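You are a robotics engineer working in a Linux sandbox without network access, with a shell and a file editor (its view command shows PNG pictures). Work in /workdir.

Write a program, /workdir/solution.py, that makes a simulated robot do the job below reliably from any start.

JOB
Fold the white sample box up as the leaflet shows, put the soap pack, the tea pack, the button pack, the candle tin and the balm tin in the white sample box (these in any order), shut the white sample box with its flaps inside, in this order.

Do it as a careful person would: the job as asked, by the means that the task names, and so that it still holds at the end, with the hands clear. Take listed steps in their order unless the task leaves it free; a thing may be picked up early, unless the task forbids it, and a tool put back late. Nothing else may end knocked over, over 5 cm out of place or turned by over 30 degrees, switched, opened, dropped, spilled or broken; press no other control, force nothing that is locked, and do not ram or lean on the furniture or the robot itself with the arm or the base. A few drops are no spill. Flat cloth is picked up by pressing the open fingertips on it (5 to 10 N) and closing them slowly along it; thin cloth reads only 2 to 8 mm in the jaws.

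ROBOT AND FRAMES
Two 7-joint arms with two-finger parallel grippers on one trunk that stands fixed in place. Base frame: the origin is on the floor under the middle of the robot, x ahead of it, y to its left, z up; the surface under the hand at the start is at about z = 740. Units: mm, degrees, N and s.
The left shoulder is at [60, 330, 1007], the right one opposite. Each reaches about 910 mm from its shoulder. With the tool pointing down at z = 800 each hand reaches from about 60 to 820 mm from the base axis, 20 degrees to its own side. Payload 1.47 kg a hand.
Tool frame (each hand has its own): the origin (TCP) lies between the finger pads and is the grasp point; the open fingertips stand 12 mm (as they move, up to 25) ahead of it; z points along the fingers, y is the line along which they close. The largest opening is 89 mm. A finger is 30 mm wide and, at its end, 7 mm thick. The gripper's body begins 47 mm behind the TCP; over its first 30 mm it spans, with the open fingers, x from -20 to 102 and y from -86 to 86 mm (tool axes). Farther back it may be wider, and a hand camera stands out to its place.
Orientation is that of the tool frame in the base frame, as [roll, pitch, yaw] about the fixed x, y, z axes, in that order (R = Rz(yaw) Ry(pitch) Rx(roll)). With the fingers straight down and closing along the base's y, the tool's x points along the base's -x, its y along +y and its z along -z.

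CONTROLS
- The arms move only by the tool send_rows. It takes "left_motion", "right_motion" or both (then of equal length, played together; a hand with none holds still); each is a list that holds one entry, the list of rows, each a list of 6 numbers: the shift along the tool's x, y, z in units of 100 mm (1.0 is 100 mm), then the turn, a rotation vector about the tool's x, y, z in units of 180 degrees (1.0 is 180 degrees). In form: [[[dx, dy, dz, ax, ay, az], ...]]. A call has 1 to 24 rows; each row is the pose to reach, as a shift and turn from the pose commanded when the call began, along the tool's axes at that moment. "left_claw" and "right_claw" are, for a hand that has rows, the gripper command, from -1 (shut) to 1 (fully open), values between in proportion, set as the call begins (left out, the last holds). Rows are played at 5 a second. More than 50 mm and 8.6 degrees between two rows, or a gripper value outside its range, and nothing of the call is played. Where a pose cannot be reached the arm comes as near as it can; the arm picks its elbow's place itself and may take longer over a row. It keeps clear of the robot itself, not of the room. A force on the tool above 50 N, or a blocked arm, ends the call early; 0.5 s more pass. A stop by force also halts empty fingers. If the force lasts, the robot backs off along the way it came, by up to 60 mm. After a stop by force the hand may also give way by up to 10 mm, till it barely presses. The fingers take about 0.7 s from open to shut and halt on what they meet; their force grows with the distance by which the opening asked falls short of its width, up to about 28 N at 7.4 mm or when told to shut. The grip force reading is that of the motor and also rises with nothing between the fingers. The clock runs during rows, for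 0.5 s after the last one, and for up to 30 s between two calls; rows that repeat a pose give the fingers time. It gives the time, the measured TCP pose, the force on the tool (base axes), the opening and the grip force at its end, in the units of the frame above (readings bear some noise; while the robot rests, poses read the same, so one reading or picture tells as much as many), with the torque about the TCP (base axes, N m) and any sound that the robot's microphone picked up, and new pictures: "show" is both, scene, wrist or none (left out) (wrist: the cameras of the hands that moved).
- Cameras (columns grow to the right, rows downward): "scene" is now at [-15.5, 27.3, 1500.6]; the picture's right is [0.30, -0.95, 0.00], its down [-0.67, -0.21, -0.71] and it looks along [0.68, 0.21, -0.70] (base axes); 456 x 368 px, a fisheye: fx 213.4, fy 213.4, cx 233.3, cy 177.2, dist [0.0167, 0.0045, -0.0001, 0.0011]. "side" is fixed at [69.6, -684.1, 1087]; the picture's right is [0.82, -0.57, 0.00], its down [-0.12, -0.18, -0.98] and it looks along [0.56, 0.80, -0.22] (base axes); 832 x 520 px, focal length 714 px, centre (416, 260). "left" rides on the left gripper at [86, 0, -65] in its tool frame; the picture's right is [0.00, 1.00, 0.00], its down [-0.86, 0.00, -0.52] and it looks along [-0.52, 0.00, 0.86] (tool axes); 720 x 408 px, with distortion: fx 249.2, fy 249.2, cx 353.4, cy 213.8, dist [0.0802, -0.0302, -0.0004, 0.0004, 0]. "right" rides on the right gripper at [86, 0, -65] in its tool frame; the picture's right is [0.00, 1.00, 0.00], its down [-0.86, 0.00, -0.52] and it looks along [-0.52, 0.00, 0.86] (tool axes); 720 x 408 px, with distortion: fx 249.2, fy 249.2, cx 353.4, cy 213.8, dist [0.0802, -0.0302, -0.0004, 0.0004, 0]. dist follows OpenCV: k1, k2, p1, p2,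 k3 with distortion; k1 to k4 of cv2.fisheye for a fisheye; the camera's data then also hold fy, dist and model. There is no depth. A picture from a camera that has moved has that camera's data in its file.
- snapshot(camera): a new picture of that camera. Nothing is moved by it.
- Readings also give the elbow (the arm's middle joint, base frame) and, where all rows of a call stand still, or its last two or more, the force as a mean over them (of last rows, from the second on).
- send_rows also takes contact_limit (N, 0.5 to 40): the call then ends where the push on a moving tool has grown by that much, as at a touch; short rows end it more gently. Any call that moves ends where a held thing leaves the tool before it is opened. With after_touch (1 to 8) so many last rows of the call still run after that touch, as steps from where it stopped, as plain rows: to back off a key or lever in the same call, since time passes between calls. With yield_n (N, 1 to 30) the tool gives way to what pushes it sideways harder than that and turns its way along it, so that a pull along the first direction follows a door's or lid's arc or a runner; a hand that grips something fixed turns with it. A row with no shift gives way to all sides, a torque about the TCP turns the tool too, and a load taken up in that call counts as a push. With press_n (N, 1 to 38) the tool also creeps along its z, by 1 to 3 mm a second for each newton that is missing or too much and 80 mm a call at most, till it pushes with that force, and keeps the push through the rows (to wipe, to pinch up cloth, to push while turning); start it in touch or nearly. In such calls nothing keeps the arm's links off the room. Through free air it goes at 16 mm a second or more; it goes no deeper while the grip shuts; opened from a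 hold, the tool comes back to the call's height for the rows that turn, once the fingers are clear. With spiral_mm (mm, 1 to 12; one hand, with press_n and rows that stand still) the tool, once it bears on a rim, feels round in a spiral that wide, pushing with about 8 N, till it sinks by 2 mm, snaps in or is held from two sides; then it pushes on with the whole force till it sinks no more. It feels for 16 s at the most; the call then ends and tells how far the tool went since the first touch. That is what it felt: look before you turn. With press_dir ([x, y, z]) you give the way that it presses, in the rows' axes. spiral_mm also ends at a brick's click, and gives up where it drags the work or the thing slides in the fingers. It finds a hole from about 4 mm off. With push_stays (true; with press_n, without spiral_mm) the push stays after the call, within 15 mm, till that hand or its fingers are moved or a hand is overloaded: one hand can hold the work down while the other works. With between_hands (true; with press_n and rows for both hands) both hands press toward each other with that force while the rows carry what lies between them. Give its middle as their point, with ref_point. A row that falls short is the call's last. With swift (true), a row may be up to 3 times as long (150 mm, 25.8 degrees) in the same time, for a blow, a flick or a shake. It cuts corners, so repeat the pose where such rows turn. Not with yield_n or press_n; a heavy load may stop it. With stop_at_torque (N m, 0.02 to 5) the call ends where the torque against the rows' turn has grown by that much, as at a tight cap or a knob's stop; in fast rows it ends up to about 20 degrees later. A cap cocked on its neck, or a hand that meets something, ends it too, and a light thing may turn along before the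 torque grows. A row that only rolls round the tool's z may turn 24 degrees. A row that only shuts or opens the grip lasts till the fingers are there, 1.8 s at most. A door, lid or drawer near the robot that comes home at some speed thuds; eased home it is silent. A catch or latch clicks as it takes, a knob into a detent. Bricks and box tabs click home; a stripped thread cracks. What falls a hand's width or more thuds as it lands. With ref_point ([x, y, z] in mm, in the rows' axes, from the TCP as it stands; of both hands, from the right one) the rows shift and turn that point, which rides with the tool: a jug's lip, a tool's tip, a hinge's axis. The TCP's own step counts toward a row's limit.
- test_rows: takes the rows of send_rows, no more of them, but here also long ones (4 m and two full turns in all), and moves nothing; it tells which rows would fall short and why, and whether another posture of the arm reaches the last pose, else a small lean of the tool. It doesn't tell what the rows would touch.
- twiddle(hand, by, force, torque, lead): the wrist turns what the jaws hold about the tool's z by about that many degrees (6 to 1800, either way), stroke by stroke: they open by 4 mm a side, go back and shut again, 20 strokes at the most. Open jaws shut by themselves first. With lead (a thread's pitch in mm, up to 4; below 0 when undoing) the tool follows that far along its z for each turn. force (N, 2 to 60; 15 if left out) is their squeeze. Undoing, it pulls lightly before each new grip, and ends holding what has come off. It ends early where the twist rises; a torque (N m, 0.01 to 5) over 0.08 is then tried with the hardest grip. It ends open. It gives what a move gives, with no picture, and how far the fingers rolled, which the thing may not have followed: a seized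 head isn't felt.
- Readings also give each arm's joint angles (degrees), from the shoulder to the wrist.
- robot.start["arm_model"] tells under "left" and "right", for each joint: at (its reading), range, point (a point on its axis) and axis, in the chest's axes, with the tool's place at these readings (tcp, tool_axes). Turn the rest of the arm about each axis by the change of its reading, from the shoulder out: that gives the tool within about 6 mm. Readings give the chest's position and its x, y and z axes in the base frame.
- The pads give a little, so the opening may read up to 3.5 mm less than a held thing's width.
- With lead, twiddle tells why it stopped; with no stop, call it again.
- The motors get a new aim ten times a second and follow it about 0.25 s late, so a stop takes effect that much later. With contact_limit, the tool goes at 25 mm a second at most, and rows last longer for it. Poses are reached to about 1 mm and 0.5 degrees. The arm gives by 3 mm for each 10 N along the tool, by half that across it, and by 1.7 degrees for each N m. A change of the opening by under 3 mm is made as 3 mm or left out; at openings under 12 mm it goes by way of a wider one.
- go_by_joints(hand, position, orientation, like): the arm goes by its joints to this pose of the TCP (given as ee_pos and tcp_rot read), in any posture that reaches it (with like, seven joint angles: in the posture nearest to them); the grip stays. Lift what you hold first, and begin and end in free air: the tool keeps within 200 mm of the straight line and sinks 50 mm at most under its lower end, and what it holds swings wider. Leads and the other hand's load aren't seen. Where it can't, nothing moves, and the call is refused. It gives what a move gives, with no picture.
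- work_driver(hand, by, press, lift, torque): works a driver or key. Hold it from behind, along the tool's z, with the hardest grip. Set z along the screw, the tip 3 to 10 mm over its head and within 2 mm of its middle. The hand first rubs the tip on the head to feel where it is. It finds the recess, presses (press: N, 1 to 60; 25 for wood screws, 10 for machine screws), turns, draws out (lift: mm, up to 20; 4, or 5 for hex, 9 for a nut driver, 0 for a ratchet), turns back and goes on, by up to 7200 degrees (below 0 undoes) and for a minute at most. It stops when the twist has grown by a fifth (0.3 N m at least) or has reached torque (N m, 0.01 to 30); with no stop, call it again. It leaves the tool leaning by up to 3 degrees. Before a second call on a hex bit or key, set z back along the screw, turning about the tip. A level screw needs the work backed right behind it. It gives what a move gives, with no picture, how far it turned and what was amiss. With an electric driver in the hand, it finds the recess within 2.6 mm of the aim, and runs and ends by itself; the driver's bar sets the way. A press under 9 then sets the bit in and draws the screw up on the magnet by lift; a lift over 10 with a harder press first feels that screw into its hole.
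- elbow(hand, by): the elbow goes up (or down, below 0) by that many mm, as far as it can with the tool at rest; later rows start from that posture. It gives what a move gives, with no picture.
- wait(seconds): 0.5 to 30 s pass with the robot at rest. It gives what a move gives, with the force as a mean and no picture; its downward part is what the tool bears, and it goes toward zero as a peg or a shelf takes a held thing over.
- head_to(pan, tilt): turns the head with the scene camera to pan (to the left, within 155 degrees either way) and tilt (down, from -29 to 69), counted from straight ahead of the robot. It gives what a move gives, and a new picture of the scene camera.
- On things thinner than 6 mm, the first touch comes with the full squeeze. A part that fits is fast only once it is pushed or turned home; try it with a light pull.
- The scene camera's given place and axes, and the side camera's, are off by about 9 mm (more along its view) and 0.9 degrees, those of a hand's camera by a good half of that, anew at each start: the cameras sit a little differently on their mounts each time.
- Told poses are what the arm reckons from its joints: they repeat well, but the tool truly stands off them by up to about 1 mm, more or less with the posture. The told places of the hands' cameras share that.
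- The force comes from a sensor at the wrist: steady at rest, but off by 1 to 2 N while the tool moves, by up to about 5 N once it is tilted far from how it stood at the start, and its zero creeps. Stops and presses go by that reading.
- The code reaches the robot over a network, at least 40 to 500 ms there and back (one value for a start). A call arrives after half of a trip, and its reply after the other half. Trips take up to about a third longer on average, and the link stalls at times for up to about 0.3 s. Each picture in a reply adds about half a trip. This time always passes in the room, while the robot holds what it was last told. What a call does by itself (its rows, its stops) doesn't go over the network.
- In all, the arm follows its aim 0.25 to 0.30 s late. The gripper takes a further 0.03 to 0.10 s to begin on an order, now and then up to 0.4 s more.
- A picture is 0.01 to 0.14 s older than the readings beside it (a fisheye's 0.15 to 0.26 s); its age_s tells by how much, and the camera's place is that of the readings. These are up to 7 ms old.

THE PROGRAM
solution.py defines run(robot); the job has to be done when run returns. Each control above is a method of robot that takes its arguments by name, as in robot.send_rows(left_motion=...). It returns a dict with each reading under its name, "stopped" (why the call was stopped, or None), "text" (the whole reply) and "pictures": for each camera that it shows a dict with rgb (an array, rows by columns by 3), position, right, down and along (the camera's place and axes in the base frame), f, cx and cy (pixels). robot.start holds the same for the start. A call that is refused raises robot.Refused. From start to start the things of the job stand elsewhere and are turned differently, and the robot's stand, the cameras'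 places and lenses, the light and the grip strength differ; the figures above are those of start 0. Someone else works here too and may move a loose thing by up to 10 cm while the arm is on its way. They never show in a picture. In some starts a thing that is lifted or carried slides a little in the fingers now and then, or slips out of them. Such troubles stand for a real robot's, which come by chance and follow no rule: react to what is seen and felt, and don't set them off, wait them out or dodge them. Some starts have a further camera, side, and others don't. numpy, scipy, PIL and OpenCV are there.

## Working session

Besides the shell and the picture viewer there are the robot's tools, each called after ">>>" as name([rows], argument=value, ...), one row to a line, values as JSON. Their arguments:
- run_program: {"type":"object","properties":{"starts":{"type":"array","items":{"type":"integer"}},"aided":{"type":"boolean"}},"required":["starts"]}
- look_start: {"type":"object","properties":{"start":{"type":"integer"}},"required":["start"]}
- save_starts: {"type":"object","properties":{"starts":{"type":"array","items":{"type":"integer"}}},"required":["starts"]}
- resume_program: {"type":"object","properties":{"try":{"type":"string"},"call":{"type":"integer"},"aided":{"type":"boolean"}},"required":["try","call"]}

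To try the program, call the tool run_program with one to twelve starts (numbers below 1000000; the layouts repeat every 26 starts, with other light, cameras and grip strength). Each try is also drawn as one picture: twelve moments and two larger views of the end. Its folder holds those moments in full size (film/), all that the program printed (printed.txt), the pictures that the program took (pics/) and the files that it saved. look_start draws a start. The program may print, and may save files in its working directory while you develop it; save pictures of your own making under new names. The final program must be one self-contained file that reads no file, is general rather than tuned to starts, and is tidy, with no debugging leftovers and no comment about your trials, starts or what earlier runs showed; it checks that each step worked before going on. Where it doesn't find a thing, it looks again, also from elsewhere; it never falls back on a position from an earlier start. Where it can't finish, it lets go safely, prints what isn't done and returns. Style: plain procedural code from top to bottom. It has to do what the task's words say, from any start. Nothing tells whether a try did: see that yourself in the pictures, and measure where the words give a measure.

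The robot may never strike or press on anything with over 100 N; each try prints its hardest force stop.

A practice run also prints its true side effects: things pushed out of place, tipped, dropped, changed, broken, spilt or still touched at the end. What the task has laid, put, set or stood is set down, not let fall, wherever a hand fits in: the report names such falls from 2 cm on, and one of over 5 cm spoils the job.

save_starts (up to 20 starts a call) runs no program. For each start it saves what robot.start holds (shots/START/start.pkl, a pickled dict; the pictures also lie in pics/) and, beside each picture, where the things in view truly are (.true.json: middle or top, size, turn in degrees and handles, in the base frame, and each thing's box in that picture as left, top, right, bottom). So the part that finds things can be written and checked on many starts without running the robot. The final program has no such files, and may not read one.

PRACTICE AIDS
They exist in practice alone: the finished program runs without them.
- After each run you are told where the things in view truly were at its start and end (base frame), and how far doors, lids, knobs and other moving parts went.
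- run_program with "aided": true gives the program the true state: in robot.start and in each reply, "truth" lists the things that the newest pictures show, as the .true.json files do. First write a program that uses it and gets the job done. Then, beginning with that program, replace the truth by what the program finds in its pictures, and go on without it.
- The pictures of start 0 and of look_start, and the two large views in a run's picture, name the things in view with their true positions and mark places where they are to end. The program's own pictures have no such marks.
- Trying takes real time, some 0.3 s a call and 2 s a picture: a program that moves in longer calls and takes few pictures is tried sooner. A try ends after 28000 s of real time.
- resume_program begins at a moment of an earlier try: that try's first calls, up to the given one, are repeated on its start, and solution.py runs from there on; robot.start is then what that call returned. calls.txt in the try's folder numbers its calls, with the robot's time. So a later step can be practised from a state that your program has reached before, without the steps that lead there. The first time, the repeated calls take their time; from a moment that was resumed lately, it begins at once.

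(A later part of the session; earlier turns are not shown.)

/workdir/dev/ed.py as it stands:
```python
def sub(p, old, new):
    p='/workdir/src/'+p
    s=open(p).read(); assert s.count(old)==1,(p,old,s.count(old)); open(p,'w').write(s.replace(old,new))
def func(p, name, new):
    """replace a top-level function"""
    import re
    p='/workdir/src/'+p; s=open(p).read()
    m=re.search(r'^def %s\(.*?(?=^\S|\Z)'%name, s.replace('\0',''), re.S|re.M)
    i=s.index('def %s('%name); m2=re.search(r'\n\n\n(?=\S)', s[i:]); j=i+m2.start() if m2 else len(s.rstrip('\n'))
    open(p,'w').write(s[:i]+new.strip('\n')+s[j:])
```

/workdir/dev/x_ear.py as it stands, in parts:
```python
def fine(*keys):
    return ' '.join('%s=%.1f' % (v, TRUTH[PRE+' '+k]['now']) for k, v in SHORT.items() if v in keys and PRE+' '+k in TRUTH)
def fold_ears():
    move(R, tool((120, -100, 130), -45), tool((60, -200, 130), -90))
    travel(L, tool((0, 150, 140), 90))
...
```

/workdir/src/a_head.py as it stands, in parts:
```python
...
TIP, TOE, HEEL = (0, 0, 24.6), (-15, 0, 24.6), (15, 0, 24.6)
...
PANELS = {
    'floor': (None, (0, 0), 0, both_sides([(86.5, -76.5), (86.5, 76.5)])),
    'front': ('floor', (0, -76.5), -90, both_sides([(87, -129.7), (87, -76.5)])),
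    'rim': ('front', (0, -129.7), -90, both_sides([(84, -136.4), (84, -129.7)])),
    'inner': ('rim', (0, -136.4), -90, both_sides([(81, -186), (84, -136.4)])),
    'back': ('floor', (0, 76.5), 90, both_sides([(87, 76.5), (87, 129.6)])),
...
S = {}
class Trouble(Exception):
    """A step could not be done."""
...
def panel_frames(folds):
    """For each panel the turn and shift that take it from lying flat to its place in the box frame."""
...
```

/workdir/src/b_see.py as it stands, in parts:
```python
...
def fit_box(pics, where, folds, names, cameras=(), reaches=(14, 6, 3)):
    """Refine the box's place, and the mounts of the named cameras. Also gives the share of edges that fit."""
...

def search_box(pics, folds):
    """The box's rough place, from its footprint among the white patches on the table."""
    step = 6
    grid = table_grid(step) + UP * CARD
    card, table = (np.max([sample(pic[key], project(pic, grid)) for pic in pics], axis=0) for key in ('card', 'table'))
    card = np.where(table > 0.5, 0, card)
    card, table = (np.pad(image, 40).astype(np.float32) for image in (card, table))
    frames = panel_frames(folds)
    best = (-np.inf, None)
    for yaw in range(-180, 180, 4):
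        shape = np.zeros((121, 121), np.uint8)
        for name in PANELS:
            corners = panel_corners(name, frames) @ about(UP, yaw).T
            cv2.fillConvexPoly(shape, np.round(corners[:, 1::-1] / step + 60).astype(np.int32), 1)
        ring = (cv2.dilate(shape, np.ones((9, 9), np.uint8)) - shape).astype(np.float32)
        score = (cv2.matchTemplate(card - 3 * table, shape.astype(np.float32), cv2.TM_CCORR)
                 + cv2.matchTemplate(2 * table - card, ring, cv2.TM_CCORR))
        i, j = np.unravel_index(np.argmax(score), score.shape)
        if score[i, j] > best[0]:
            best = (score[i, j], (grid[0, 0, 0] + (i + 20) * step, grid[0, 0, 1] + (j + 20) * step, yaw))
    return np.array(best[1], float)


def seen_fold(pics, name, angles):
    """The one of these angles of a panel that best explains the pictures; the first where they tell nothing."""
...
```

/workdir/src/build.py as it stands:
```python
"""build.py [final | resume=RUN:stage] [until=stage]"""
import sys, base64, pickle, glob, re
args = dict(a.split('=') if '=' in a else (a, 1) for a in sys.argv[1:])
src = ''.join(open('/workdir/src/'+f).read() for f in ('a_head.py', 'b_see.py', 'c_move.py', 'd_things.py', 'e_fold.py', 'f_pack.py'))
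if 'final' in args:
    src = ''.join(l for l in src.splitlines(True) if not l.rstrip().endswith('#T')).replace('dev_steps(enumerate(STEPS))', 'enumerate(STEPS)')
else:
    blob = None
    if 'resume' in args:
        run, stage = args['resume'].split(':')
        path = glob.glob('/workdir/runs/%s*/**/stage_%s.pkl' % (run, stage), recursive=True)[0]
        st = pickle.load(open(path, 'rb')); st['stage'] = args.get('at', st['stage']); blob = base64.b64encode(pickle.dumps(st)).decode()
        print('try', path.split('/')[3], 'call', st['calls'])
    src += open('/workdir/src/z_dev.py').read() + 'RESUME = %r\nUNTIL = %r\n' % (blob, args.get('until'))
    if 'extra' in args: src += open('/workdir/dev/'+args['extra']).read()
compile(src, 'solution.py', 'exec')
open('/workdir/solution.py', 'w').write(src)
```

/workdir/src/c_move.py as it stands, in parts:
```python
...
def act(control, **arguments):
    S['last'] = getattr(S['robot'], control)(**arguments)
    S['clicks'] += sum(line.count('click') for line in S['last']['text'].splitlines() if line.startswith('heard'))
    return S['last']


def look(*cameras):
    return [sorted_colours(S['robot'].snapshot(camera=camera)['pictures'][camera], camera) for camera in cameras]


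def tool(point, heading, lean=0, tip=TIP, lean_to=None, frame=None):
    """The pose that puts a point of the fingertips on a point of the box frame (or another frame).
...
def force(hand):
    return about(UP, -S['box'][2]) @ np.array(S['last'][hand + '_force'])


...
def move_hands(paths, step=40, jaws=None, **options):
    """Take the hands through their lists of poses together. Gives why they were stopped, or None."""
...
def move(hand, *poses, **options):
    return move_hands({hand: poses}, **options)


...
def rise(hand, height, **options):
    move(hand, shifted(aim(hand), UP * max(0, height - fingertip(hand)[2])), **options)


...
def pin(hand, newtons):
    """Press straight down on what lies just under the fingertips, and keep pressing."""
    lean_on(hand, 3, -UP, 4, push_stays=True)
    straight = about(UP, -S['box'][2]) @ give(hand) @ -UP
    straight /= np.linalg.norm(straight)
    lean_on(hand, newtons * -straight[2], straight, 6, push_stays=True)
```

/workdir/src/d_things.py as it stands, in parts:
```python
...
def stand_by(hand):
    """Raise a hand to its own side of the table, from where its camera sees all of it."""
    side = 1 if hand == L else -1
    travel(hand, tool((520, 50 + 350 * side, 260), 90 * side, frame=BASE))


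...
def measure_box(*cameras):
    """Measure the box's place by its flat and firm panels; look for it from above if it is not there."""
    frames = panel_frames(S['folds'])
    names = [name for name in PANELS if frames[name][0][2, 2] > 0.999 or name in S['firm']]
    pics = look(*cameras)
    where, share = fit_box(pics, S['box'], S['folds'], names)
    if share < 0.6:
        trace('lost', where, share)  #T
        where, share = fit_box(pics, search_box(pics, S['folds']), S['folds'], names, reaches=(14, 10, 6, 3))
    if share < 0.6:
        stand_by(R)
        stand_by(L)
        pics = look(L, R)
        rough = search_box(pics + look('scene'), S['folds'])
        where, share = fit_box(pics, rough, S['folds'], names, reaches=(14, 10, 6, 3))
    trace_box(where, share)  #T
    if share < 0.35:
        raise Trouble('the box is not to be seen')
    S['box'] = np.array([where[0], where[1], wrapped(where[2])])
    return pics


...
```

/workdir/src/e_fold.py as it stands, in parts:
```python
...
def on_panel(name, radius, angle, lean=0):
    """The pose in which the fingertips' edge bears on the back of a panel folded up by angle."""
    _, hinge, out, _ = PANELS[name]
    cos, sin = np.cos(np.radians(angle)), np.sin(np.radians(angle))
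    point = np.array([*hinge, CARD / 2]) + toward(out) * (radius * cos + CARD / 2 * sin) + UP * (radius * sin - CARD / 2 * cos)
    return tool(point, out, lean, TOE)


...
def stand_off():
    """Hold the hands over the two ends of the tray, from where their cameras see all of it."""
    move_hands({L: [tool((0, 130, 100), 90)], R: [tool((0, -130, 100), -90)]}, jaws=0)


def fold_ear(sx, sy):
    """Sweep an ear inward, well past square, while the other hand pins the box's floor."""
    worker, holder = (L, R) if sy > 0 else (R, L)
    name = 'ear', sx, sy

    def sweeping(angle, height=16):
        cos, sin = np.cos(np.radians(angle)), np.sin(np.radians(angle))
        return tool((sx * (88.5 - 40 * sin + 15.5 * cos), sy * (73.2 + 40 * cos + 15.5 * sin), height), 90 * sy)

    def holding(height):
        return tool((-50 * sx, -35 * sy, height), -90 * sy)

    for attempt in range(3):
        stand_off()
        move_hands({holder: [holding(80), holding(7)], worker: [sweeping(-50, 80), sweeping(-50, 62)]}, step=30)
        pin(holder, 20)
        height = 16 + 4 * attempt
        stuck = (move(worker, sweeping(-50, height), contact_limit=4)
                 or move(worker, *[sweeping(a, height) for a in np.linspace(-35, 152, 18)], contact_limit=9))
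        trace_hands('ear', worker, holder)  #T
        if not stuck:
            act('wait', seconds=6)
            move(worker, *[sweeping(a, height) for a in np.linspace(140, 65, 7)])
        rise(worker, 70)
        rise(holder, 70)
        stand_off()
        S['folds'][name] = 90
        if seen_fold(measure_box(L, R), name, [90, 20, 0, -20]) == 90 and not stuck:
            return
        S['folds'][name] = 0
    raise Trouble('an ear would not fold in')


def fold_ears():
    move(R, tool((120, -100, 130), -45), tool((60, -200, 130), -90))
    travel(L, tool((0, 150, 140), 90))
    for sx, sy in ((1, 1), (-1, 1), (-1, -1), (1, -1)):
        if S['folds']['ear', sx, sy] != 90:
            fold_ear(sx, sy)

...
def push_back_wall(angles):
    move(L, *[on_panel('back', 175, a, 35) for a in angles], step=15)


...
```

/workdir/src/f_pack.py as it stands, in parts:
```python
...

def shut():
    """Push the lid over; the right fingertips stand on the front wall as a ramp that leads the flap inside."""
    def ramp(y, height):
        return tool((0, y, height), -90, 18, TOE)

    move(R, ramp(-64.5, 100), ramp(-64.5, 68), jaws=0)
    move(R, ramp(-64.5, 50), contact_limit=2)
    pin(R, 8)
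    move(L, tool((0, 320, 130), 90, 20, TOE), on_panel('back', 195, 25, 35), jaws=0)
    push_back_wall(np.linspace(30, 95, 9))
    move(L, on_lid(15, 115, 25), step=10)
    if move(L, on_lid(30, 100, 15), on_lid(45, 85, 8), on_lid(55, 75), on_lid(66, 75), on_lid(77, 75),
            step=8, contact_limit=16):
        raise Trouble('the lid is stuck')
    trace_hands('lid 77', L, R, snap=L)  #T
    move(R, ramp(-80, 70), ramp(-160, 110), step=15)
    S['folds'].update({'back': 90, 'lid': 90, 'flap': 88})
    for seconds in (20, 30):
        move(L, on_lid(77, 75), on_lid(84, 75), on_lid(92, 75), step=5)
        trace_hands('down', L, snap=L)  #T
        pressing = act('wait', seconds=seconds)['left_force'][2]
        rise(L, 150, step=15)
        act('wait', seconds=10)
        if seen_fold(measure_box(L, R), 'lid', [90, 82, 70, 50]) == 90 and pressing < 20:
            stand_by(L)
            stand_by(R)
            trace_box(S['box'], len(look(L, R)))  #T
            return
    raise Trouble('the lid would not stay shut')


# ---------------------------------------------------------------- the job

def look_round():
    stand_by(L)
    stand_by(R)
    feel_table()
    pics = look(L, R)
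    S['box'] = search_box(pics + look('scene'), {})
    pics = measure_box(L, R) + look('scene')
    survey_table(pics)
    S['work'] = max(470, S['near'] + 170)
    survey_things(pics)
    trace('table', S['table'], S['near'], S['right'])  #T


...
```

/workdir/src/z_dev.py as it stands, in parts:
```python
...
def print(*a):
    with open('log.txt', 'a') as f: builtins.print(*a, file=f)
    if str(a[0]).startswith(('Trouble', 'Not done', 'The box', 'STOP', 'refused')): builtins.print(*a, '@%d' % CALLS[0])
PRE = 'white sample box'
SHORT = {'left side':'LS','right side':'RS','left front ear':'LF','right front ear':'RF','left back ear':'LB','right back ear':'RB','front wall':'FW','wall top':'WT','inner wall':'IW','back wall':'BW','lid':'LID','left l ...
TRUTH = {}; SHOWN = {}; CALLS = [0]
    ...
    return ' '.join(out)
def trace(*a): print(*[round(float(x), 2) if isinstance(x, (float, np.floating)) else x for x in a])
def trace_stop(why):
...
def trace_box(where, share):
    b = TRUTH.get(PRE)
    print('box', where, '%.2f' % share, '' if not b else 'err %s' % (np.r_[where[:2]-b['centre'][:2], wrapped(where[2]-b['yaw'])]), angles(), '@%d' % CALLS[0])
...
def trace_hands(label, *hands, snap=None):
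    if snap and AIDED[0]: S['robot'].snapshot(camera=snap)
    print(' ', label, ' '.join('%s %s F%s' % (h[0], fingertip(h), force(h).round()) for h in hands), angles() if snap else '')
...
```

>>> resume_program(try="052_start20", call=156, aided=true)

```text
start 20: the program ran to its end; ended at 343 s after 97 calls; force stops 0; side effects: sample box is still touched; picture: runs/053_start20/film.png
truly, at the start (base frame, mm): white sample box middle [644.0, 177.0, 741.0], turned 21.0 degrees; soap pack middle [541.0, -59.0, 749.0], turned -9.0 degrees; white sample box inside top [643.0, 178.0, 743.0], turned 21.0 degrees; tea pack middle [739.0, -214.0, 749.0], turned 103.0 degrees; button pack middle [777.0, -21.0, 748.0], turned 60.0 degrees; candle tin middle [733.0, -104.0, 749.0], turned 44.0 degrees; balm tin middle [639.0, -105.0, 749.0], turned -160.0 degrees; white sample box left side middle [538.0, 136.0, 741.0], turned to -0.0 degrees (shut 90.0, open 0.0); white sample box left back ear middle [501.0, 232.0, 741.0], turned to 0.0 degrees (shut 90.0, open 0.0); white sample box left front ear middle [575.0, 40.0, 741.0], turned to -0.0 degrees (shut 90.0, open 0.0); white sample box left lid wing middle [475.0, 331.0, 741.0], turned to 0.0 degrees (shut 90.0, open 0.0); white sample box back wall middle [607.0, 273.0, 741.0], turned to -0.0 degrees (shut 90.0, open 0.0); white sample box front wall middle [681.0, 80.0, 741.0], turned to -0.0 degrees (shut 90.0, open 0.0); white sample box wall top middle [692.0, 53.0, 741.0], turned to -0.0 degrees (shut 90.0, open 0.0); white sample box lid middle [571.0, 365.0, 741.0], turned to 0.0 degrees (shut 90.0, open 0.0); white sample box inner wall middle [702.0, 25.0, 741.0], turned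 to -0.0 degrees (shut 90.0, open 0.0)
truly, at the end (base frame, mm): white sample box middle [471.0, 25.0, 741.0], turned -1.0 degrees; soap pack middle [566.0, -396.0, 749.0], turned -46.0 degrees; white sample box inside top [472.0, 27.0, 743.0], turned -1.0 degrees; tea pack middle [499.0, -295.0, 749.0], turned 97.0 degrees; button pack middle [465.0, -400.0, 748.0], turned 27.0 degrees; candle tin middle [686.0, -399.0, 749.0], turned 21.0 degrees; balm tin middle [655.0, -301.0, 749.0], turned -180.0 degrees; white sample box right side middle [560.0, 23.0, 768.0], turned to 85.9 degrees (shut 90.0, open 0.0); white sample box left back ear middle [390.0, 130.0, 768.0], turned to 7.9 degrees (shut 90.0, open 0.0); white sample box right front ear middle [563.0, -79.0, 768.0], turned to -10.5 degrees (shut 90.0, open 0.0); white sample box front wall middle [469.0, -78.0, 742.0], turned to 0.9 degrees (shut 90.0, open 0.0); white sample box left side middle [384.0, 27.0, 768.0], turned to 87.1 degrees (shut 90.0, open 0.0); white sample box wall top middle [468.0, -108.0, 742.0], turned to -0.0 degrees (shut 90.0, open 0.0); white sample box inner wall middle [468.0, -137.0, 743.0], turned to -0.0 degrees (shut 90.0, open 0.0); white sample box left lid wing middle [374.0, 232.0, 742.0], turned to 0.1 degrees (shut 90.0, open 0.0); white sample box right back ear middle [568.0, 125.0, 768.0], turned to -10.5 degrees (shut 90.0, open 0.0)
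truly, parts that move: white sample box left side turns from 90 (shut) to 0 (open) degrees: -0 at the start, -0 to 146.7 on the way, 87.1 at the end; white sample box left back ear turns from 90 (shut) to 0 (open) degrees: 0 at the start, -27.9 to 23.2 on the way, 7.9 at the end; white sample box left front ear turns from 90 (shut) to 0 (open) degrees: -0 at the start, -27.9 to -0 on the way, -12.8 at the end; white sample box left lid wing turns from 90 (shut) to 0 (open) degrees: 0 at the start, 0 to 0.1 on the way, 0.1 at the end; white sample box back wall turns from 90 (shut) to 0 (open) degrees: -0 at the start, -3.2 to 0.1 on the way, -3.2 at the end; white sample box front wall turns from 90 (shut) to 0 (open) degrees: -0 at the start, -0 to 0.9 on the way, 0.9 at the end; white sample box wall top turns from 90 (shut) to 0 (open) degrees: -0 at the start, -0 to -0 on the way, -0 at the end; white sample box lid turns from 90 (shut) to 0 (open) degrees: 0 at the start, -0.1 to 2.4 on the way, 2.4 at the end
The box is folded, packed and shut. @253
```

```bash
cd /workdir/runs; cat $(ls -d 05* | tail -1)/log.txt
```

```text
== fold_ears @156 t=264 cpu 1
h16
   0 [-104.   113.2   15.7] [-0.2  0.2  0.1] LS=88.1 LB=-2.4 BW=0.0 LW=0.1
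   10 [-96.3 115.3  16.1] [-0.1 -0.4 -0.3] LS=90.1 LB=6.8 BW=0.0 LID=-0.0 LW=0.1
   17 [-91.8 115.7  16.1] [-0.9 -0.3 -0.2] LS=90.6 LB=14.1 BW=0.0 LID=-0.0 LW=0.1
   24 [-87.5 116.5  15.5] [-1.6 -0.2 -0.5] LS=95.0 LB=17.6 BW=0.0 LID=-0.0 LW=0.1
   31 [-83.3 116.9  15.6] [-3.5  0.5 -0.6] LS=95.1 LB=21.8 BW=-0.0 LID=0.0 LW=0.1
   38 [-79.3 116.5  16.3] [-7.8  4.1  3.8] LS=100.8 LB=22.0 BW=-2.7 LID=2.0 LW=0.1
h8
   0 [-104.1  113.3    7.5] [ 0.   0.3 -0.2] LS=87.1 LB=6.0 BW=0.0 LID=2.0 LW=0.1
   10 [-97.6 114.9   8.2] [-0.3 -0.3  0. ] LS=88.9 LB=8.7 BW=0.0 LID=-0.0 LW=0.1
   17 [-90.8 116.6   8.5] [-0.5  0.   0.4] LS=94.3 LB=10.6 BW=0.0 LID=-0.0 LW=0.1
   24 [-87.1 115.7   7.3] [-0.9  0.5 -0.1] LS=96.6 LB=14.4 BW=0.0 LID=-0.0 LW=0.1
   31 [-84.2 116.7   7.4] [-4.7  1.6  0.9] LS=97.5 LB=15.5 BW=-0.2 LID=0.2 LW=0.1
   38 [-80.1 116.3   7.8] [-8.5  4.3  4.8] LS=99.1 LB=18.3 BW=-1.2 LID=0.9 LW=0.1
rise
   0 [-104.4  113.2   11.8] [-0.1 -0.1  0.2] LS=87.1 LB=6.2 BW=0.0 LID=0.9 LW=0.1
   10 [-96.4 115.4  14.6] [-0.  -0.2  0.2] LS=87.1 LB=6.2 BW=0.0 LID=0.9 LW=0.1
   17 [-91.8 115.3  17.3] [-0.3 -0.2 -0.5] LS=87.2 LB=8.7 BW=0.0 LID=0.9 LW=0.1
   24 [-86.5 116.5  19.7] [-0.7  0.   0.1] LS=90.1 LB=12.7 BW=0.0 LID=-0.0 LW=0.1
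   31 [-80.9 115.9  22. ] [-0.8 -0.1 -0.3] LS=93.6 LB=19.0 BW=0.0 LID=-0.0 LW=0.1
   38 [-78.1 114.5  24.3] [-2.9  0.6 -1.2] LS=94.7 LB=23.1 BW=-0.0 LID=0.0 LW=0.1
   45 [-74.2 114.   25.7] [-4.9  2.8 -2.3] LS=100.5 LB=23.2 BW=-2.8 LID=2.1 LW=0.1
h35
   0 [-103.6  112.9   35.1] [-0.2 -0.2  0. ] LS=87.1 LB=7.9 BW=0.0 LID=2.1 LW=0.1
   10 [-97.1 115.2  35.1] [ 0.2 -0.4 -0.1] LS=87.1 LB=7.9 BW=0.0 LID=2.1 LW=0.1
   17 [-91.5 115.8  34.4] [-0.1 -0.1 -0.1] LS=87.1 LB=7.9 BW=0.0 LID=2.1 LW=0.1
   24 [-86.4 117.   35.2] [-0.2  0.1 -0.2] LS=89.8 LB=12.2 BW=0.0 LID=2.1 LW=0.1
   31 [-81.3 114.8  35. ] [-0.2  0.1 -0.2] LS=94.1 LB=15.9 BW=0.0 LID=2.1 LW=0.1
   38 [-76.9 114.3  35.1] [-2.6 -0.7  1.2] LS=99.0 LB=17.3 BW=-1.0 LID=0.8 LW=0.1
   45 [-72.4 113.6  35.1] [-3.4  2.   1.8] LS=104.8 LB=17.3 BW=-3.2 LID=2.4 LW=0.1
== end @253 t=343 cpu 3
The box is folded, packed and shut.
```

```bash
cd /workdir/dev; python3 - <<'E'
from ed import *
func('e_fold.py','fold_ear','''
def fold_ear(sx, sy):
    """Sweep an ear inward, well past square, while the other hand pins the box's floor.

    The sweep begins low and with the hand leaning away, or the side would tip in and dig the ear into the card.
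    """
    worker, holder = (L, R) if sy > 0 else (R, L)
    name = 'ear', sx, sy

    def sweeping(angle, lift=0):
        cos, sin = np.cos(np.radians(angle)), np.sin(np.radians(angle))
        radius, lean, height = (np.interp(angle, [40, 80], ends) for ends in ((56, 40), (20, 0), (7.5, 16)))
        point = sx * (88.5 - radius * sin + 15.5 * cos), sy * (73.2 + radius * cos + 15.5 * sin), height + lift
        return tool(point, 90 * sy, lean, lean_to=90 - 90 * sx)

    def holding(height):
        return tool((-50 * sx, -35 * sy, height), -90 * sy)

    for attempt in range(3):
        stand_off()
        move_hands({holder: [holding(80), holding(7)], worker: [sweeping(-50, 75), sweeping(-50, 55)]}, step=30)
        pin(holder, 20)
        stuck = move(worker, sweeping(-50), contact_limit=4)
        for a in (-20, 0, 12, 24, 36, 48, 60, 75):  #T
            if FINE: move(worker, sweeping(a), step=6); look(L, R); print('  ', a, force(worker), fine('LS', 'RS', 'LB', 'RB', 'LF', 'RF'))  #T
        stuck = stuck or move(worker, *[sweeping(a) for a in np.linspace(75 if FINE else -35, 152, 18)], contact_limit=9 + 3 * attempt)
        trace_hands('ear', worker, holder)  #T
        if not stuck:
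            act('wait', seconds=6)
            move(worker, *[sweeping(a) for a in np.linspace(140, 65, 7)])
        rise(worker, 70)
        rise(holder, 70)
        stand_off()
        S['folds'][name] = 90
        if seen_fold(measure_box(L, R), name, [90, 20, 0, -20]) == 90 and not stuck:
            return
        S['folds'][name] = 0
    raise Trouble('an ear would not fold in')
''')
sub('z_dev.py','def trace(*a)','''def fine(*keys):
    return ' '.join('%s=%.0f' % (v, TRUTH[PRE+' '+k]['now']) for k, v in SHORT.items() if v in keys and PRE+' '+k in TRUTH)
FINE = True
def trace(*a)''')
E
cd ../src; python3 build.py resume=052_start20:fold_ears until=fold_ears
```

```text
try 052_start20 call 156
```

>>> resume_program(try="052_start20", call=156, aided=true)

```text
start 20: the program ran to its end; ended at 437 s after 151 calls; force stops 0; side effects: none; picture: runs/054_start20/film.png
truly, at the start (base frame, mm): white sample box middle [644.0, 177.0, 741.0], turned 21.0 degrees; soap pack middle [541.0, -59.0, 749.0], turned -9.0 degrees; white sample box inside top [643.0, 178.0, 743.0], turned 21.0 degrees; tea pack middle [739.0, -214.0, 749.0], turned 103.0 degrees; button pack middle [777.0, -21.0, 748.0], turned 60.0 degrees; candle tin middle [733.0, -104.0, 749.0], turned 44.0 degrees; balm tin middle [639.0, -105.0, 749.0], turned -160.0 degrees; white sample box left side middle [538.0, 136.0, 741.0], turned to -0.0 degrees (shut 90.0, open 0.0); white sample box left back ear middle [501.0, 232.0, 741.0], turned to 0.0 degrees (shut 90.0, open 0.0); white sample box left front ear middle [575.0, 40.0, 741.0], turned to -0.0 degrees (shut 90.0, open 0.0); white sample box left lid wing middle [475.0, 331.0, 741.0], turned to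 0.0 degrees (shut 90.0, open 0.0); white sample box back wall middle [607.0, 273.0, 741.0], turned to -0.0 degrees (shut 90.0, open 0.0); white sample box front wall middle [681.0, 80.0, 741.0], turned to -0.0 degrees (shut 90.0, open 0.0); white sample box wall top middle [692.0, 53.0, 741.0], turned to -0.0 degrees (shut 90.0, open 0.0); white sample box lid middle [571.0, 365.0, 741.0], turned to 0.0 degrees (shut 90.0, open 0.0); white sample box inner wall middle [702.0, 25.0, 741.0], turned to -0.0 degrees (shut 90.0, open 0.0)
truly, at the end (base frame, mm): white sample box middle [463.0, 26.0, 741.0], turned 0.0 degrees; soap pack middle [566.0, -396.0, 749.0], turned -46.0 degrees; white sample box inside top [463.0, 27.0, 743.0], turned 0.0 degrees; tea pack middle [499.0, -295.0, 749.0], turned 97.0 degrees; button pack middle [465.0, -400.0, 748.0], turned 27.0 degrees; candle tin middle [686.0, -399.0, 749.0], turned 21.0 degrees; balm tin middle [655.0, -301.0, 749.0], turned -180.0 degrees; white sample box wall top middle [464.0, -107.0, 742.0], turned to -0.0 degrees (shut 90.0, open 0.0); white sample box right back ear middle [524.0, 100.0, 772.0], turned to 88.3 degrees (shut 90.0, open 0.0); white sample box left back ear middle [401.0, 99.0, 772.0], turned to 88.9 degrees (shut 90.0, open 0.0); white sample box right front ear middle [525.0, -48.0, 772.0], turned to 87.7 degrees (shut 90.0, open 0.0); white sample box back wall middle [462.0, 129.0, 742.0], turned to 0.0 degrees (shut 90.0, open 0.0); white sample box left front ear middle [402.0, -49.0, 772.0], turned to 88.6 degrees (shut 90.0, open 0.0); white sample box front wall middle [464.0, -78.0, 742.0], turned to 0.0 degrees (shut 90.0, open 0.0); white sample box inner wall middle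 [464.0, -137.0, 742.0], turned to -0.0 degrees (shut 90.0, open 0.0); white sample box lid middle [461.0, 227.0, 742.0], turned to -0.0 degrees (shut 90.0, open 0.0)
truly, parts that move: white sample box left side turns from 90 (shut) to 0 (open) degrees: -0 at the start, -0 to 86.9 on the way, 80.7 at the end; white sample box left back ear turns from 90 (shut) to 0 (open) degrees: 0 at the start, -12.8 to 151.7 on the way, 88.9 at the end; white sample box left front ear turns from 90 (shut) to 0 (open) degrees: -0 at the start, -12.8 to 151.5 on the way, 88.6 at the end; white sample box left lid wing turns from 90 (shut) to 0 (open) degrees: 0 at the start, 0 to 0.1 on the way, 0.1 at the end; white sample box back wall turns from 90 (shut) to 0 (open) degrees: -0 at the start, -0 to 0.1 on the way, 0 at the end; white sample box front wall turns from 90 (shut) to 0 (open) degrees: -0 at the start, -0 to -0 on the way, 0 at the end; white sample box wall top turns from 90 (shut) to 0 (open) degrees: -0 at the start, -0 to -0 on the way, -0 at the end; white sample box lid turns from 90 (shut) to 0 (open) degrees: 0 at the start, -0.1 to 0 on the way, -0 at the end
The box is folded, packed and shut. @307
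```

```bash
cd /workdir/runs; cat $(ls -d 05* | tail -1)/log.txt
```

```text
== fold_ears @156 t=264 cpu 1
   -20 [ 0.3 -0.5 -0.5] LS=87 RS=86 LF=-13 RB=-11
   0 [ 0.8 -0.8 -0.4] LS=87 RS=86 LF=-13 RB=-5
   12 [ 0.8 -0.4 -0.5] LS=87 RS=86 LF=-13 RB=8
   24 [ 1.2  0.1 -0.7] LS=87 RS=87 LF=-13 RB=19
   36 [ 1.  -0.2 -0.9] LS=87 RS=87 LF=-13 RB=33
   48 [ 0.8 -0.  -0.7] LS=87 RS=85 LF=-13 RB=48
   60 [ 0.3  0.7 -0.6] LS=87 RS=84 LF=-13 RB=62
   75 [-0.3  0.6  0.2] LS=87 RS=84 LF=-13 RB=78
  ear l [55.8 44.6 15.7] F[-1.  1.  0.] r [-50.4 -34.8   2.4] F[-2. -1. 22.] 
box [466.6  22.8   1.2] 0.99 err [-0.4 -1.2  0.2] LS=87 RS=84 LF=-13 RF=-11 LB=-13 RB=88 @196
  seen ('ear', 1, 1) [    0.  -524. -2084. -3151.]
   -20 [-0.3  0.3  0.1] LS=87 RS=80 LF=-13 RF=-11 LB=-13 RB=88
   0 [-0.4  0.4  0. ] LS=87 RS=80 LF=-13 RF=-11 LB=-6 RB=88
   12 [-0.7  0.3  0. ] LS=87 RS=80 LF=-13 RF=-11 LB=6 RB=88
   24 [-1.   0.  -0.1] LS=87 RS=80 LF=-13 RF=-11 LB=19 RB=88
   36 [-0.7  0.6  0. ] LS=87 RS=80 LF=-13 RF=-11 LB=34 RB=88
   48 [-1.1  0.5  0.3] LS=87 RS=80 LF=-13 RF=-11 LB=50 RB=88
   60 [-0.3  0.4  0.3] LS=84 RS=80 LF=-13 RF=-10 LB=64 RB=88
   75 [-0.1  0.8  0.2] LS=85 RS=80 LF=-13 RF=-10 LB=80 RB=88
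  ear l [-55.9  44.9  15.9] F[1. 0. 0.] r [ 49.9 -34.8   2.5] F[-1.  0. 20.] 
box [465.2  22.2   1.1] 0.98 err [-0.8 -0.8  0.1] LS=85 RS=80 LB=89 @233
  seen ('ear', -1, 1) [    0.  -283. -1783. -2875.]
   -20 [-0.3 -0.3 -0.1] LS=80 RS=80 LF=-13 RF=-10 LB=89 RB=88
   0 [-0.6 -0.2 -0.1] LS=80 RS=80 LF=-3 RF=-10 LB=89 RB=88
   12 [-0.5 -0.2 -0.3] LS=80 RS=80 LF=8 RF=-10 LB=89 RB=88
   24 [-0.9 -1.  -0.3] LS=84 RS=80 LF=21 RF=-10 LB=89 RB=88
   36 [-0.7 -1.  -0.3] LS=87 RS=80 LF=31 RF=-10 LB=89 RB=88
   48 [-0.9 -0.5 -0.3] LS=84 RS=80 LF=47 RF=-10 LB=89 RB=88
   60 [-0.6 -0.9 -0.3] LS=83 RS=80 LF=60 RF=-10 LB=89 RB=88
   75 [-0.6 -0.8 -0.3] LS=84 RS=80 LF=76 RF=-10 LB=89 RB=88
  ear r [-56.3 -44.4  16.2] F[ 0. -1.  0.] l [49.9 36.6  0.1] F[-1. -2. 19.] 
box [464.5  23.6   1.1] 0.98 err [-0.5 -0.4  0.1] LF=89 @270
  seen ('ear', -1, -1) [    0.  -949. -2868. -4335.]
   -20 [-0.3 -0.1 -0.1] LS=81 RS=80 LF=89 RF=-10 LB=89 RB=88
   0 [-0.  -0.1 -0.1] LS=81 RS=80 LF=89 RF=-3 LB=89 RB=88
   12 [ 0.2 -0.1 -0.5] LS=81 RS=80 LF=89 RF=8 LB=89 RB=88
   24 [ 0.6 -0.5 -0.6] LS=81 RS=80 LF=89 RF=20 LB=89 RB=88
   36 [ 0.6 -0.1 -0.4] LS=81 RS=80 LF=89 RF=33 LB=89 RB=88
   48 [ 0.4 -0.6 -0.4] LS=81 RS=80 LF=89 RF=47 LB=89 RB=88
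   60 [ 0.3 -0.4 -0.4] LS=81 RS=83 LF=89 RF=61 LB=89 RB=88
   75 [-0.7 -1.1  0.7] LS=81 RS=83 LF=89 RF=78 LB=89 RB=88
  ear r [ 55.2 -45.2  15.7] F[-1. -1.  0.] l [-48.9  35.8   0.5] F[-0. -0. 20.] 
box [462.5  25.3   1. ] 0.98 err [-0.5 -0.7  1. ] LS=81 RS=83 RF=88 @307
  seen ('ear', 1, -1) [    0.  -500. -2231. -3639.]
== end @307 t=437 cpu 5
The box is folded, packed and shut.
```

```bash
cd /workdir/dev; python3 - <<'E'
from ed import *
s=open('/workdir/src/e_fold.py').read()
i=s.index("        stuck = move(worker, sweeping(-50), contact_limit=4)"); j=s.index("        trace_hands('ear'")
s=s[:i]+"""        stuck = (move(worker, sweeping(-50), contact_limit=4)
                 or move(worker, *[sweeping(a) for a in np.linspace(-35, 152, 18)], contact_limit=9 + 3 * attempt))
"""+s[j:]
open('/workdir/src/e_fold.py','w').write(s)
func('f_pack.py','on_lid','''
def on_lid(angle, radius=75, lean=0):
    """The pose in which the left fingertips' edge bears on the lid, bent over by angle from the upright back wall."""
    turn, shift = panel_frames({'back': 90, 'lid': angle})['lid']
    return tool(turn @ (0, PANELS['lid'][1][1] + radius, 0) + shift, 90, lean, TOE)


def tucking(angle, radius):
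    """The pose in which the right fingertips' edge holds the flap bent in under the lid, which stands at angle."""
    turn, shift = panel_frames({'back': 90, 'lid': angle, 'flap': 107})['flap']
    return tool(turn @ (0, PANELS['flap'][1][1] + radius, 0) + shift, -90, 18, TOE)
''')
func('f_pack.py','shut','''
def shut():
    """Push the lid over with the left hand; the right one steadies the tray, and then tucks the flap in."""
    def in_front(y, height):
        return tool((0, y, height), -90, 18, TOE)

    move(R, in_front(-66, 100), in_front(-66, 68), jaws=0)
    move(R, in_front(-66, 50), contact_limit=2)
    pin(R, 8)
    move(L, tool((0, 320, 130), 90, 20, TOE), on_panel('back', 195, 25, 35), jaws=0)
    push_back_wall(np.linspace(30, 95, 9))
    move(L, on_lid(15, 115, 25), step=10)
    if move(L, on_lid(30, 100, 15), on_lid(42, 85, 8), on_lid(52), step=8, contact_limit=10):
        raise Trouble('a wing of the lid does not go in')
    trace_hands('lid 52', L, R, snap=L)  #T
    move(R, in_front(-75, 72), in_front(-100, 84), step=10)
    move(L, on_lid(58), on_lid(65), step=5)
    trace_hands('lid 65', L, R, snap=L)  #T
    move(R, tucking(65, 31), step=6)
    trace_hands('pushed', L, R, snap=L)  #T
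    if move_hands({L: [on_lid(70), on_lid(75)], R: [tucking(70, 28), tucking(75, 21)]}, step=4, contact_limit=8):
        raise Trouble("the lid's flap does not go in")
    trace_hands('lid 75', L, R, snap=L)  #T
    move(R, in_front(-90, 78), in_front(-160, 110), step=15)
    S['folds'].update({'back': 90, 'lid': 90, 'flap': 88})
    for seconds in (20, 30):
        move(L, on_lid(77), on_lid(84), on_lid(92), step=5)
        trace_hands('down', L, snap=L)  #T
        pressing = act('wait', seconds=seconds)['left_force'][2]
        rise(L, 150, step=15)
        act('wait', seconds=10)
        angle = seen_fold(look(L, R), 'lid', [90, 82, 70, 55, 40])
        if angle == 90 and pressing < 20:
            stand_by(L)
            stand_by(R)
            trace_box(S['box'], len(look(L, R)))  #T
            return
        if angle < 80:
            S['folds'].update({'back': 70, 'lid': 50})
            break
    raise Trouble('the lid would not stay shut')
''')
sub('b_see.py',"def search_box(pics, folds):","def search_box(pics, folds, yaws):")
sub('b_see.py',"for yaw in range(-180, 180, 4):","for yaw in yaws:")
sub('d_things.py',"""    pics = look(*cameras)
    where, share = fit_box(pics, S['box'], S['folds'], names)""","""    yaws = range(-40, 41, 4) if S['folds'] else range(-180, 180, 4)
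    pics = look(*cameras)
    where, share = fit_box(pics, S['box'], S['folds'], names)""")
sub('d_things.py',"search_box(pics, S['folds']), S","search_box(pics, S['folds'], yaws), S")
sub('d_things.py',"search_box(pics + look('scene'), S['folds'])","search_box(pics + look('scene'), S['folds'], yaws)")
sub('f_pack.py',"search_box(pics + look('scene'), {})","search_box(pics + look('scene'), {}, range(-180, 180, 4))")
E
cd ../src; python3 build.py resume=052_start24:shut
```

```text
try 052_start24 call 567
```

>>> resume_program(try="052_start24", call=567, aided=true)

```text
start 24: the program ran to its end; ended at 1153 s after 30 calls; force stops 0; side effects: none; picture: runs/055_start24/film.png
truly, at the start (base frame, mm): white sample box middle [506.0, 137.0, 741.0], turned 87.0 degrees; soap pack middle [679.0, -45.0, 749.0], turned 53.0 degrees; white sample box inside top [504.0, 138.0, 743.0], turned 87.0 degrees; tea pack middle [696.0, -135.0, 749.0], turned 176.0 degrees; button pack middle [558.0, -48.0, 748.0], turned 172.0 degrees; candle tin middle [718.0, -206.0, 749.0], turned 18.0 degrees; balm tin middle [768.0, 165.0, 749.0], turned -88.0 degrees; white sample box back wall middle [403.0, 143.0, 741.0], turned to -0.0 degrees (shut 90.0, open 0.0); white sample box right back ear middle [410.0, 256.0, 741.0], turned to 0.0 degrees (shut 90.0, open 0.0); white sample box right side middle [512.0, 250.0, 741.0], turned to -0.0 degrees (shut 90.0, open 0.0); white sample box lid middle [305.0, 149.0, 741.0], turned to -0.0 degrees (shut 90.0, open 0.0); white sample box right lid wing middle [307.0, 251.0, 741.0], turned to 0.0 degrees (shut 90.0, open 0.0); white sample box left back ear middle [397.0, 30.0, 741.0], turned to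 0.0 degrees (shut 90.0, open 0.0); white sample box left side middle [500.0, 24.0, 741.0], turned to -0.0 degrees (shut 90.0, open 0.0); white sample box left lid wing middle [296.0, 47.0, 741.0], turned to 0.0 degrees (shut 90.0, open 0.0); white sample box front wall middle [609.0, 132.0, 741.0], turned to -0.0 degrees (shut 90.0, open 0.0)
truly, at the end (base frame, mm): white sample box middle [464.0, -130.0, 741.0], turned 0.0 degrees; soap pack middle [408.0, -151.0, 752.0], turned -90.0 degrees; white sample box inside top [464.0, -129.0, 743.0], turned 0.0 degrees; tea pack middle [517.0, -151.0, 752.0], turned 90.0 degrees; button pack middle [459.0, -153.0, 751.0], turned 180.0 degrees; candle tin middle [429.0, -94.0, 752.0], turned 9.0 degrees; balm tin middle [495.0, -94.0, 752.0], turned -99.0 degrees; white sample box wall top middle [464.0, -204.0, 795.0], turned to 88.9 degrees (shut 90.0, open 0.0); white sample box right front ear middle [521.0, -204.0, 768.0], turned to 89.6 degrees (shut 90.0, open 0.0); white sample box lid flap middle [464.0, -196.0, 775.0], turned to 88.3 degrees (shut 90.0, open 0.0); white sample box front wall middle [464.0, -207.0, 768.0], turned to 89.5 degrees (shut 90.0, open 0.0); white sample box inner wall middle [464.0, -200.0, 769.0], turned to 90.4 degrees (shut 90.0, open 0.0); white sample box lid middle [464.0, -123.0, 796.0], turned to 91.3 degrees (shut 90.0, open 0.0); white sample box left front ear middle [406.0, -204.0, 768.0], turned to 89.6 degrees (shut 90.0, open 0.0); white sample box right lid wing middle [546.0, -127.0, 776.0], turned to 88.3 degrees (shut 90.0, open 0.0); white sample box right side middle [551.0, -130.0, 768.0], turned to 89.5 degrees (shut 90.0, open 0.0)
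truly, parts that move: white sample box back wall turns from 90 (shut) to 0 (open) degrees: -0 at the start, -0.3 to 90.5 on the way, 87.5 at the end; white sample box right back ear turns from 90 (shut) to 0 (open) degrees: 0 at the start, -27 to 153.3 on the way, 90 at the end; white sample box right side turns from 90 (shut) to 0 (open) degrees: -0 at the start, -0 to 146 on the way, 89.5 at the end; white sample box lid turns from 90 (shut) to 0 (open) degrees: -0 at the start, -0.5 to 91.9 on the way, 91.3 at the end; white sample box right lid wing turns from 90 (shut) to 0 (open) degrees: 0 at the start, 0 to 148.5 on the way, 88.3 at the end; white sample box left back ear turns from 90 (shut) to 0 (open) degrees: 0 at the start, -27.9 to 152.4 on the way, 90 at the end; white sample box left side turns from 90 (shut) to 0 (open) degrees: -0 at the start, -0 to 146.8 on the way, 89.1 at the end; white sample box left lid wing turns from 90 (shut) to 0 (open) degrees: 0 at the start, 0 to 147.7 on the way, 88 at the end
The box is folded, packed and shut. @597
```

```bash
cd /workdir/runs; cat $(ls -d 05* | tail -1)/log.txt; for s in 0 12 24; do echo -- $s; grep -B2 -A6 "STOP.*\(@463\|@37\|@75\)" 052_start$s/log.txt | cut -c1-150; done
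```

```text
== shut @567 t=1078 cpu 1
  lid 52 l [  1.1  33.8 101.8] F[-0.  2.  2.] r [  0.8 -80.2  54.4] F[ 1. -1.  8.] LF=90 RF=90 FW=90 WT=89 IW=90 LID=51 LW=88 RW=88 FL=84
  lid 65 l [ 1.4 23.9 87.4] F[1. 1. 2.] r [   0.3 -114.6   79.2] F[ 1. -0.  0.] BW=90 LID=64
gap 124 @580
  pushed l [ 1.  23.9 88. ] F[0. 2. 3.] r [  0.3 -72.5  80.6] F[ 1. -2.  0.] FL=111
gap 123 @582
  lid 75 l [ 1.1 19.4 76.7] F[-1.  2.  4.] r [  0.2 -76.9  66.4] F[ 1. -2.  0.] LID=73
gap 123 @584
  down l [ 1.5 15.9 55.4] F[-0.  1.  4.] LB=90 RB=90 LID=90 FL=90
  seen lid [     0.  -1301.  -9174. -20283. -29140.]
box [ 462.8 -128.5    0.1] 2.00 err [-1.2  1.5  0.1] RS=90 BW=88 FL=88 @597
== end @597 t=1152 cpu 2
The box is folded, packed and shut.
-- 0
button [ 472.9 -399.4  160.2] 0.81 err [2.9 0.6 0.2] right -21 0 36 @458
held 35.6
STOP @463 stopped in row 9 (right hand): the held thing left the tool; the commanded pose is now the measured one
button [ 456.7 -262.8  180. ] 0.92 err [1.7 1.2 0. ] right 1 0 36 @471
held 35.6
  set down 4.29 [ 0.5 -0.4  0.3]
box [ 459.5 -130.6    0.2] 0.87 err [-0.5 -0.6  0.2]  @483
button [ 455.9 -154.6  179.5] 0.58 err [-1.1 -1.6 -0.5] @485
candle [ 599.1 -299.4    2.6] 0.99 err [ 0.1  0.6 -0. ] right -87 0 45 @489
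-- 12
soap p [ 481.1 -227.   -32.1] 0.95 err [ 0.1  1.  -0.1] right -32 0 40 @33
held 40.0
STOP @37 stopped in row 2 (right hand): the held thing left the tool; the commanded pose is now the measured one
soap p [ 484.8 -226.1  146.9] 0.94 err [-0.2  1.9 -0.1] right -33 0 40 @48
held 40.0
  set down 0.67 [0.1 0.4 0.4]
tea pa [ 437.9 -137.5  136. ] 0.85 err [ 0.9  0.5 -1. ] right -48 0 44 @60
held 43.2
  set down 0.34 [-0.   0.2  0.4]
-- 24
balm t [769.9 166.8   1.1] 1.00 err [1.9 1.8 0. ] right 41 40 45 @70
held 44.9
STOP @75 stopped in row 15 (right hand): the held thing left the tool; the commanded pose is now the measured one
balm t [ 582.8 -126.    -6.2] 0.82 err [1.8 1.  0. ] right 14 0 45 @84
held 44.9
  set down 0.34 [-0.3  0.5  1. ]
soap p [ 690.5 -301.6   31.9] 1.00 err [ 1.5 -0.6 -0.1] @95
tea pa [ 568.8 -403.1  -27.4] 1.00 err [ 0.8 -4.1  0.6] @95
button [ 690.6 -400.6  136.6] 1.00 err [ 2.6 -2.6 -0.4] @95
```

```bash
cd /workdir/src; python3 build.py
```

```text
(no output)
```

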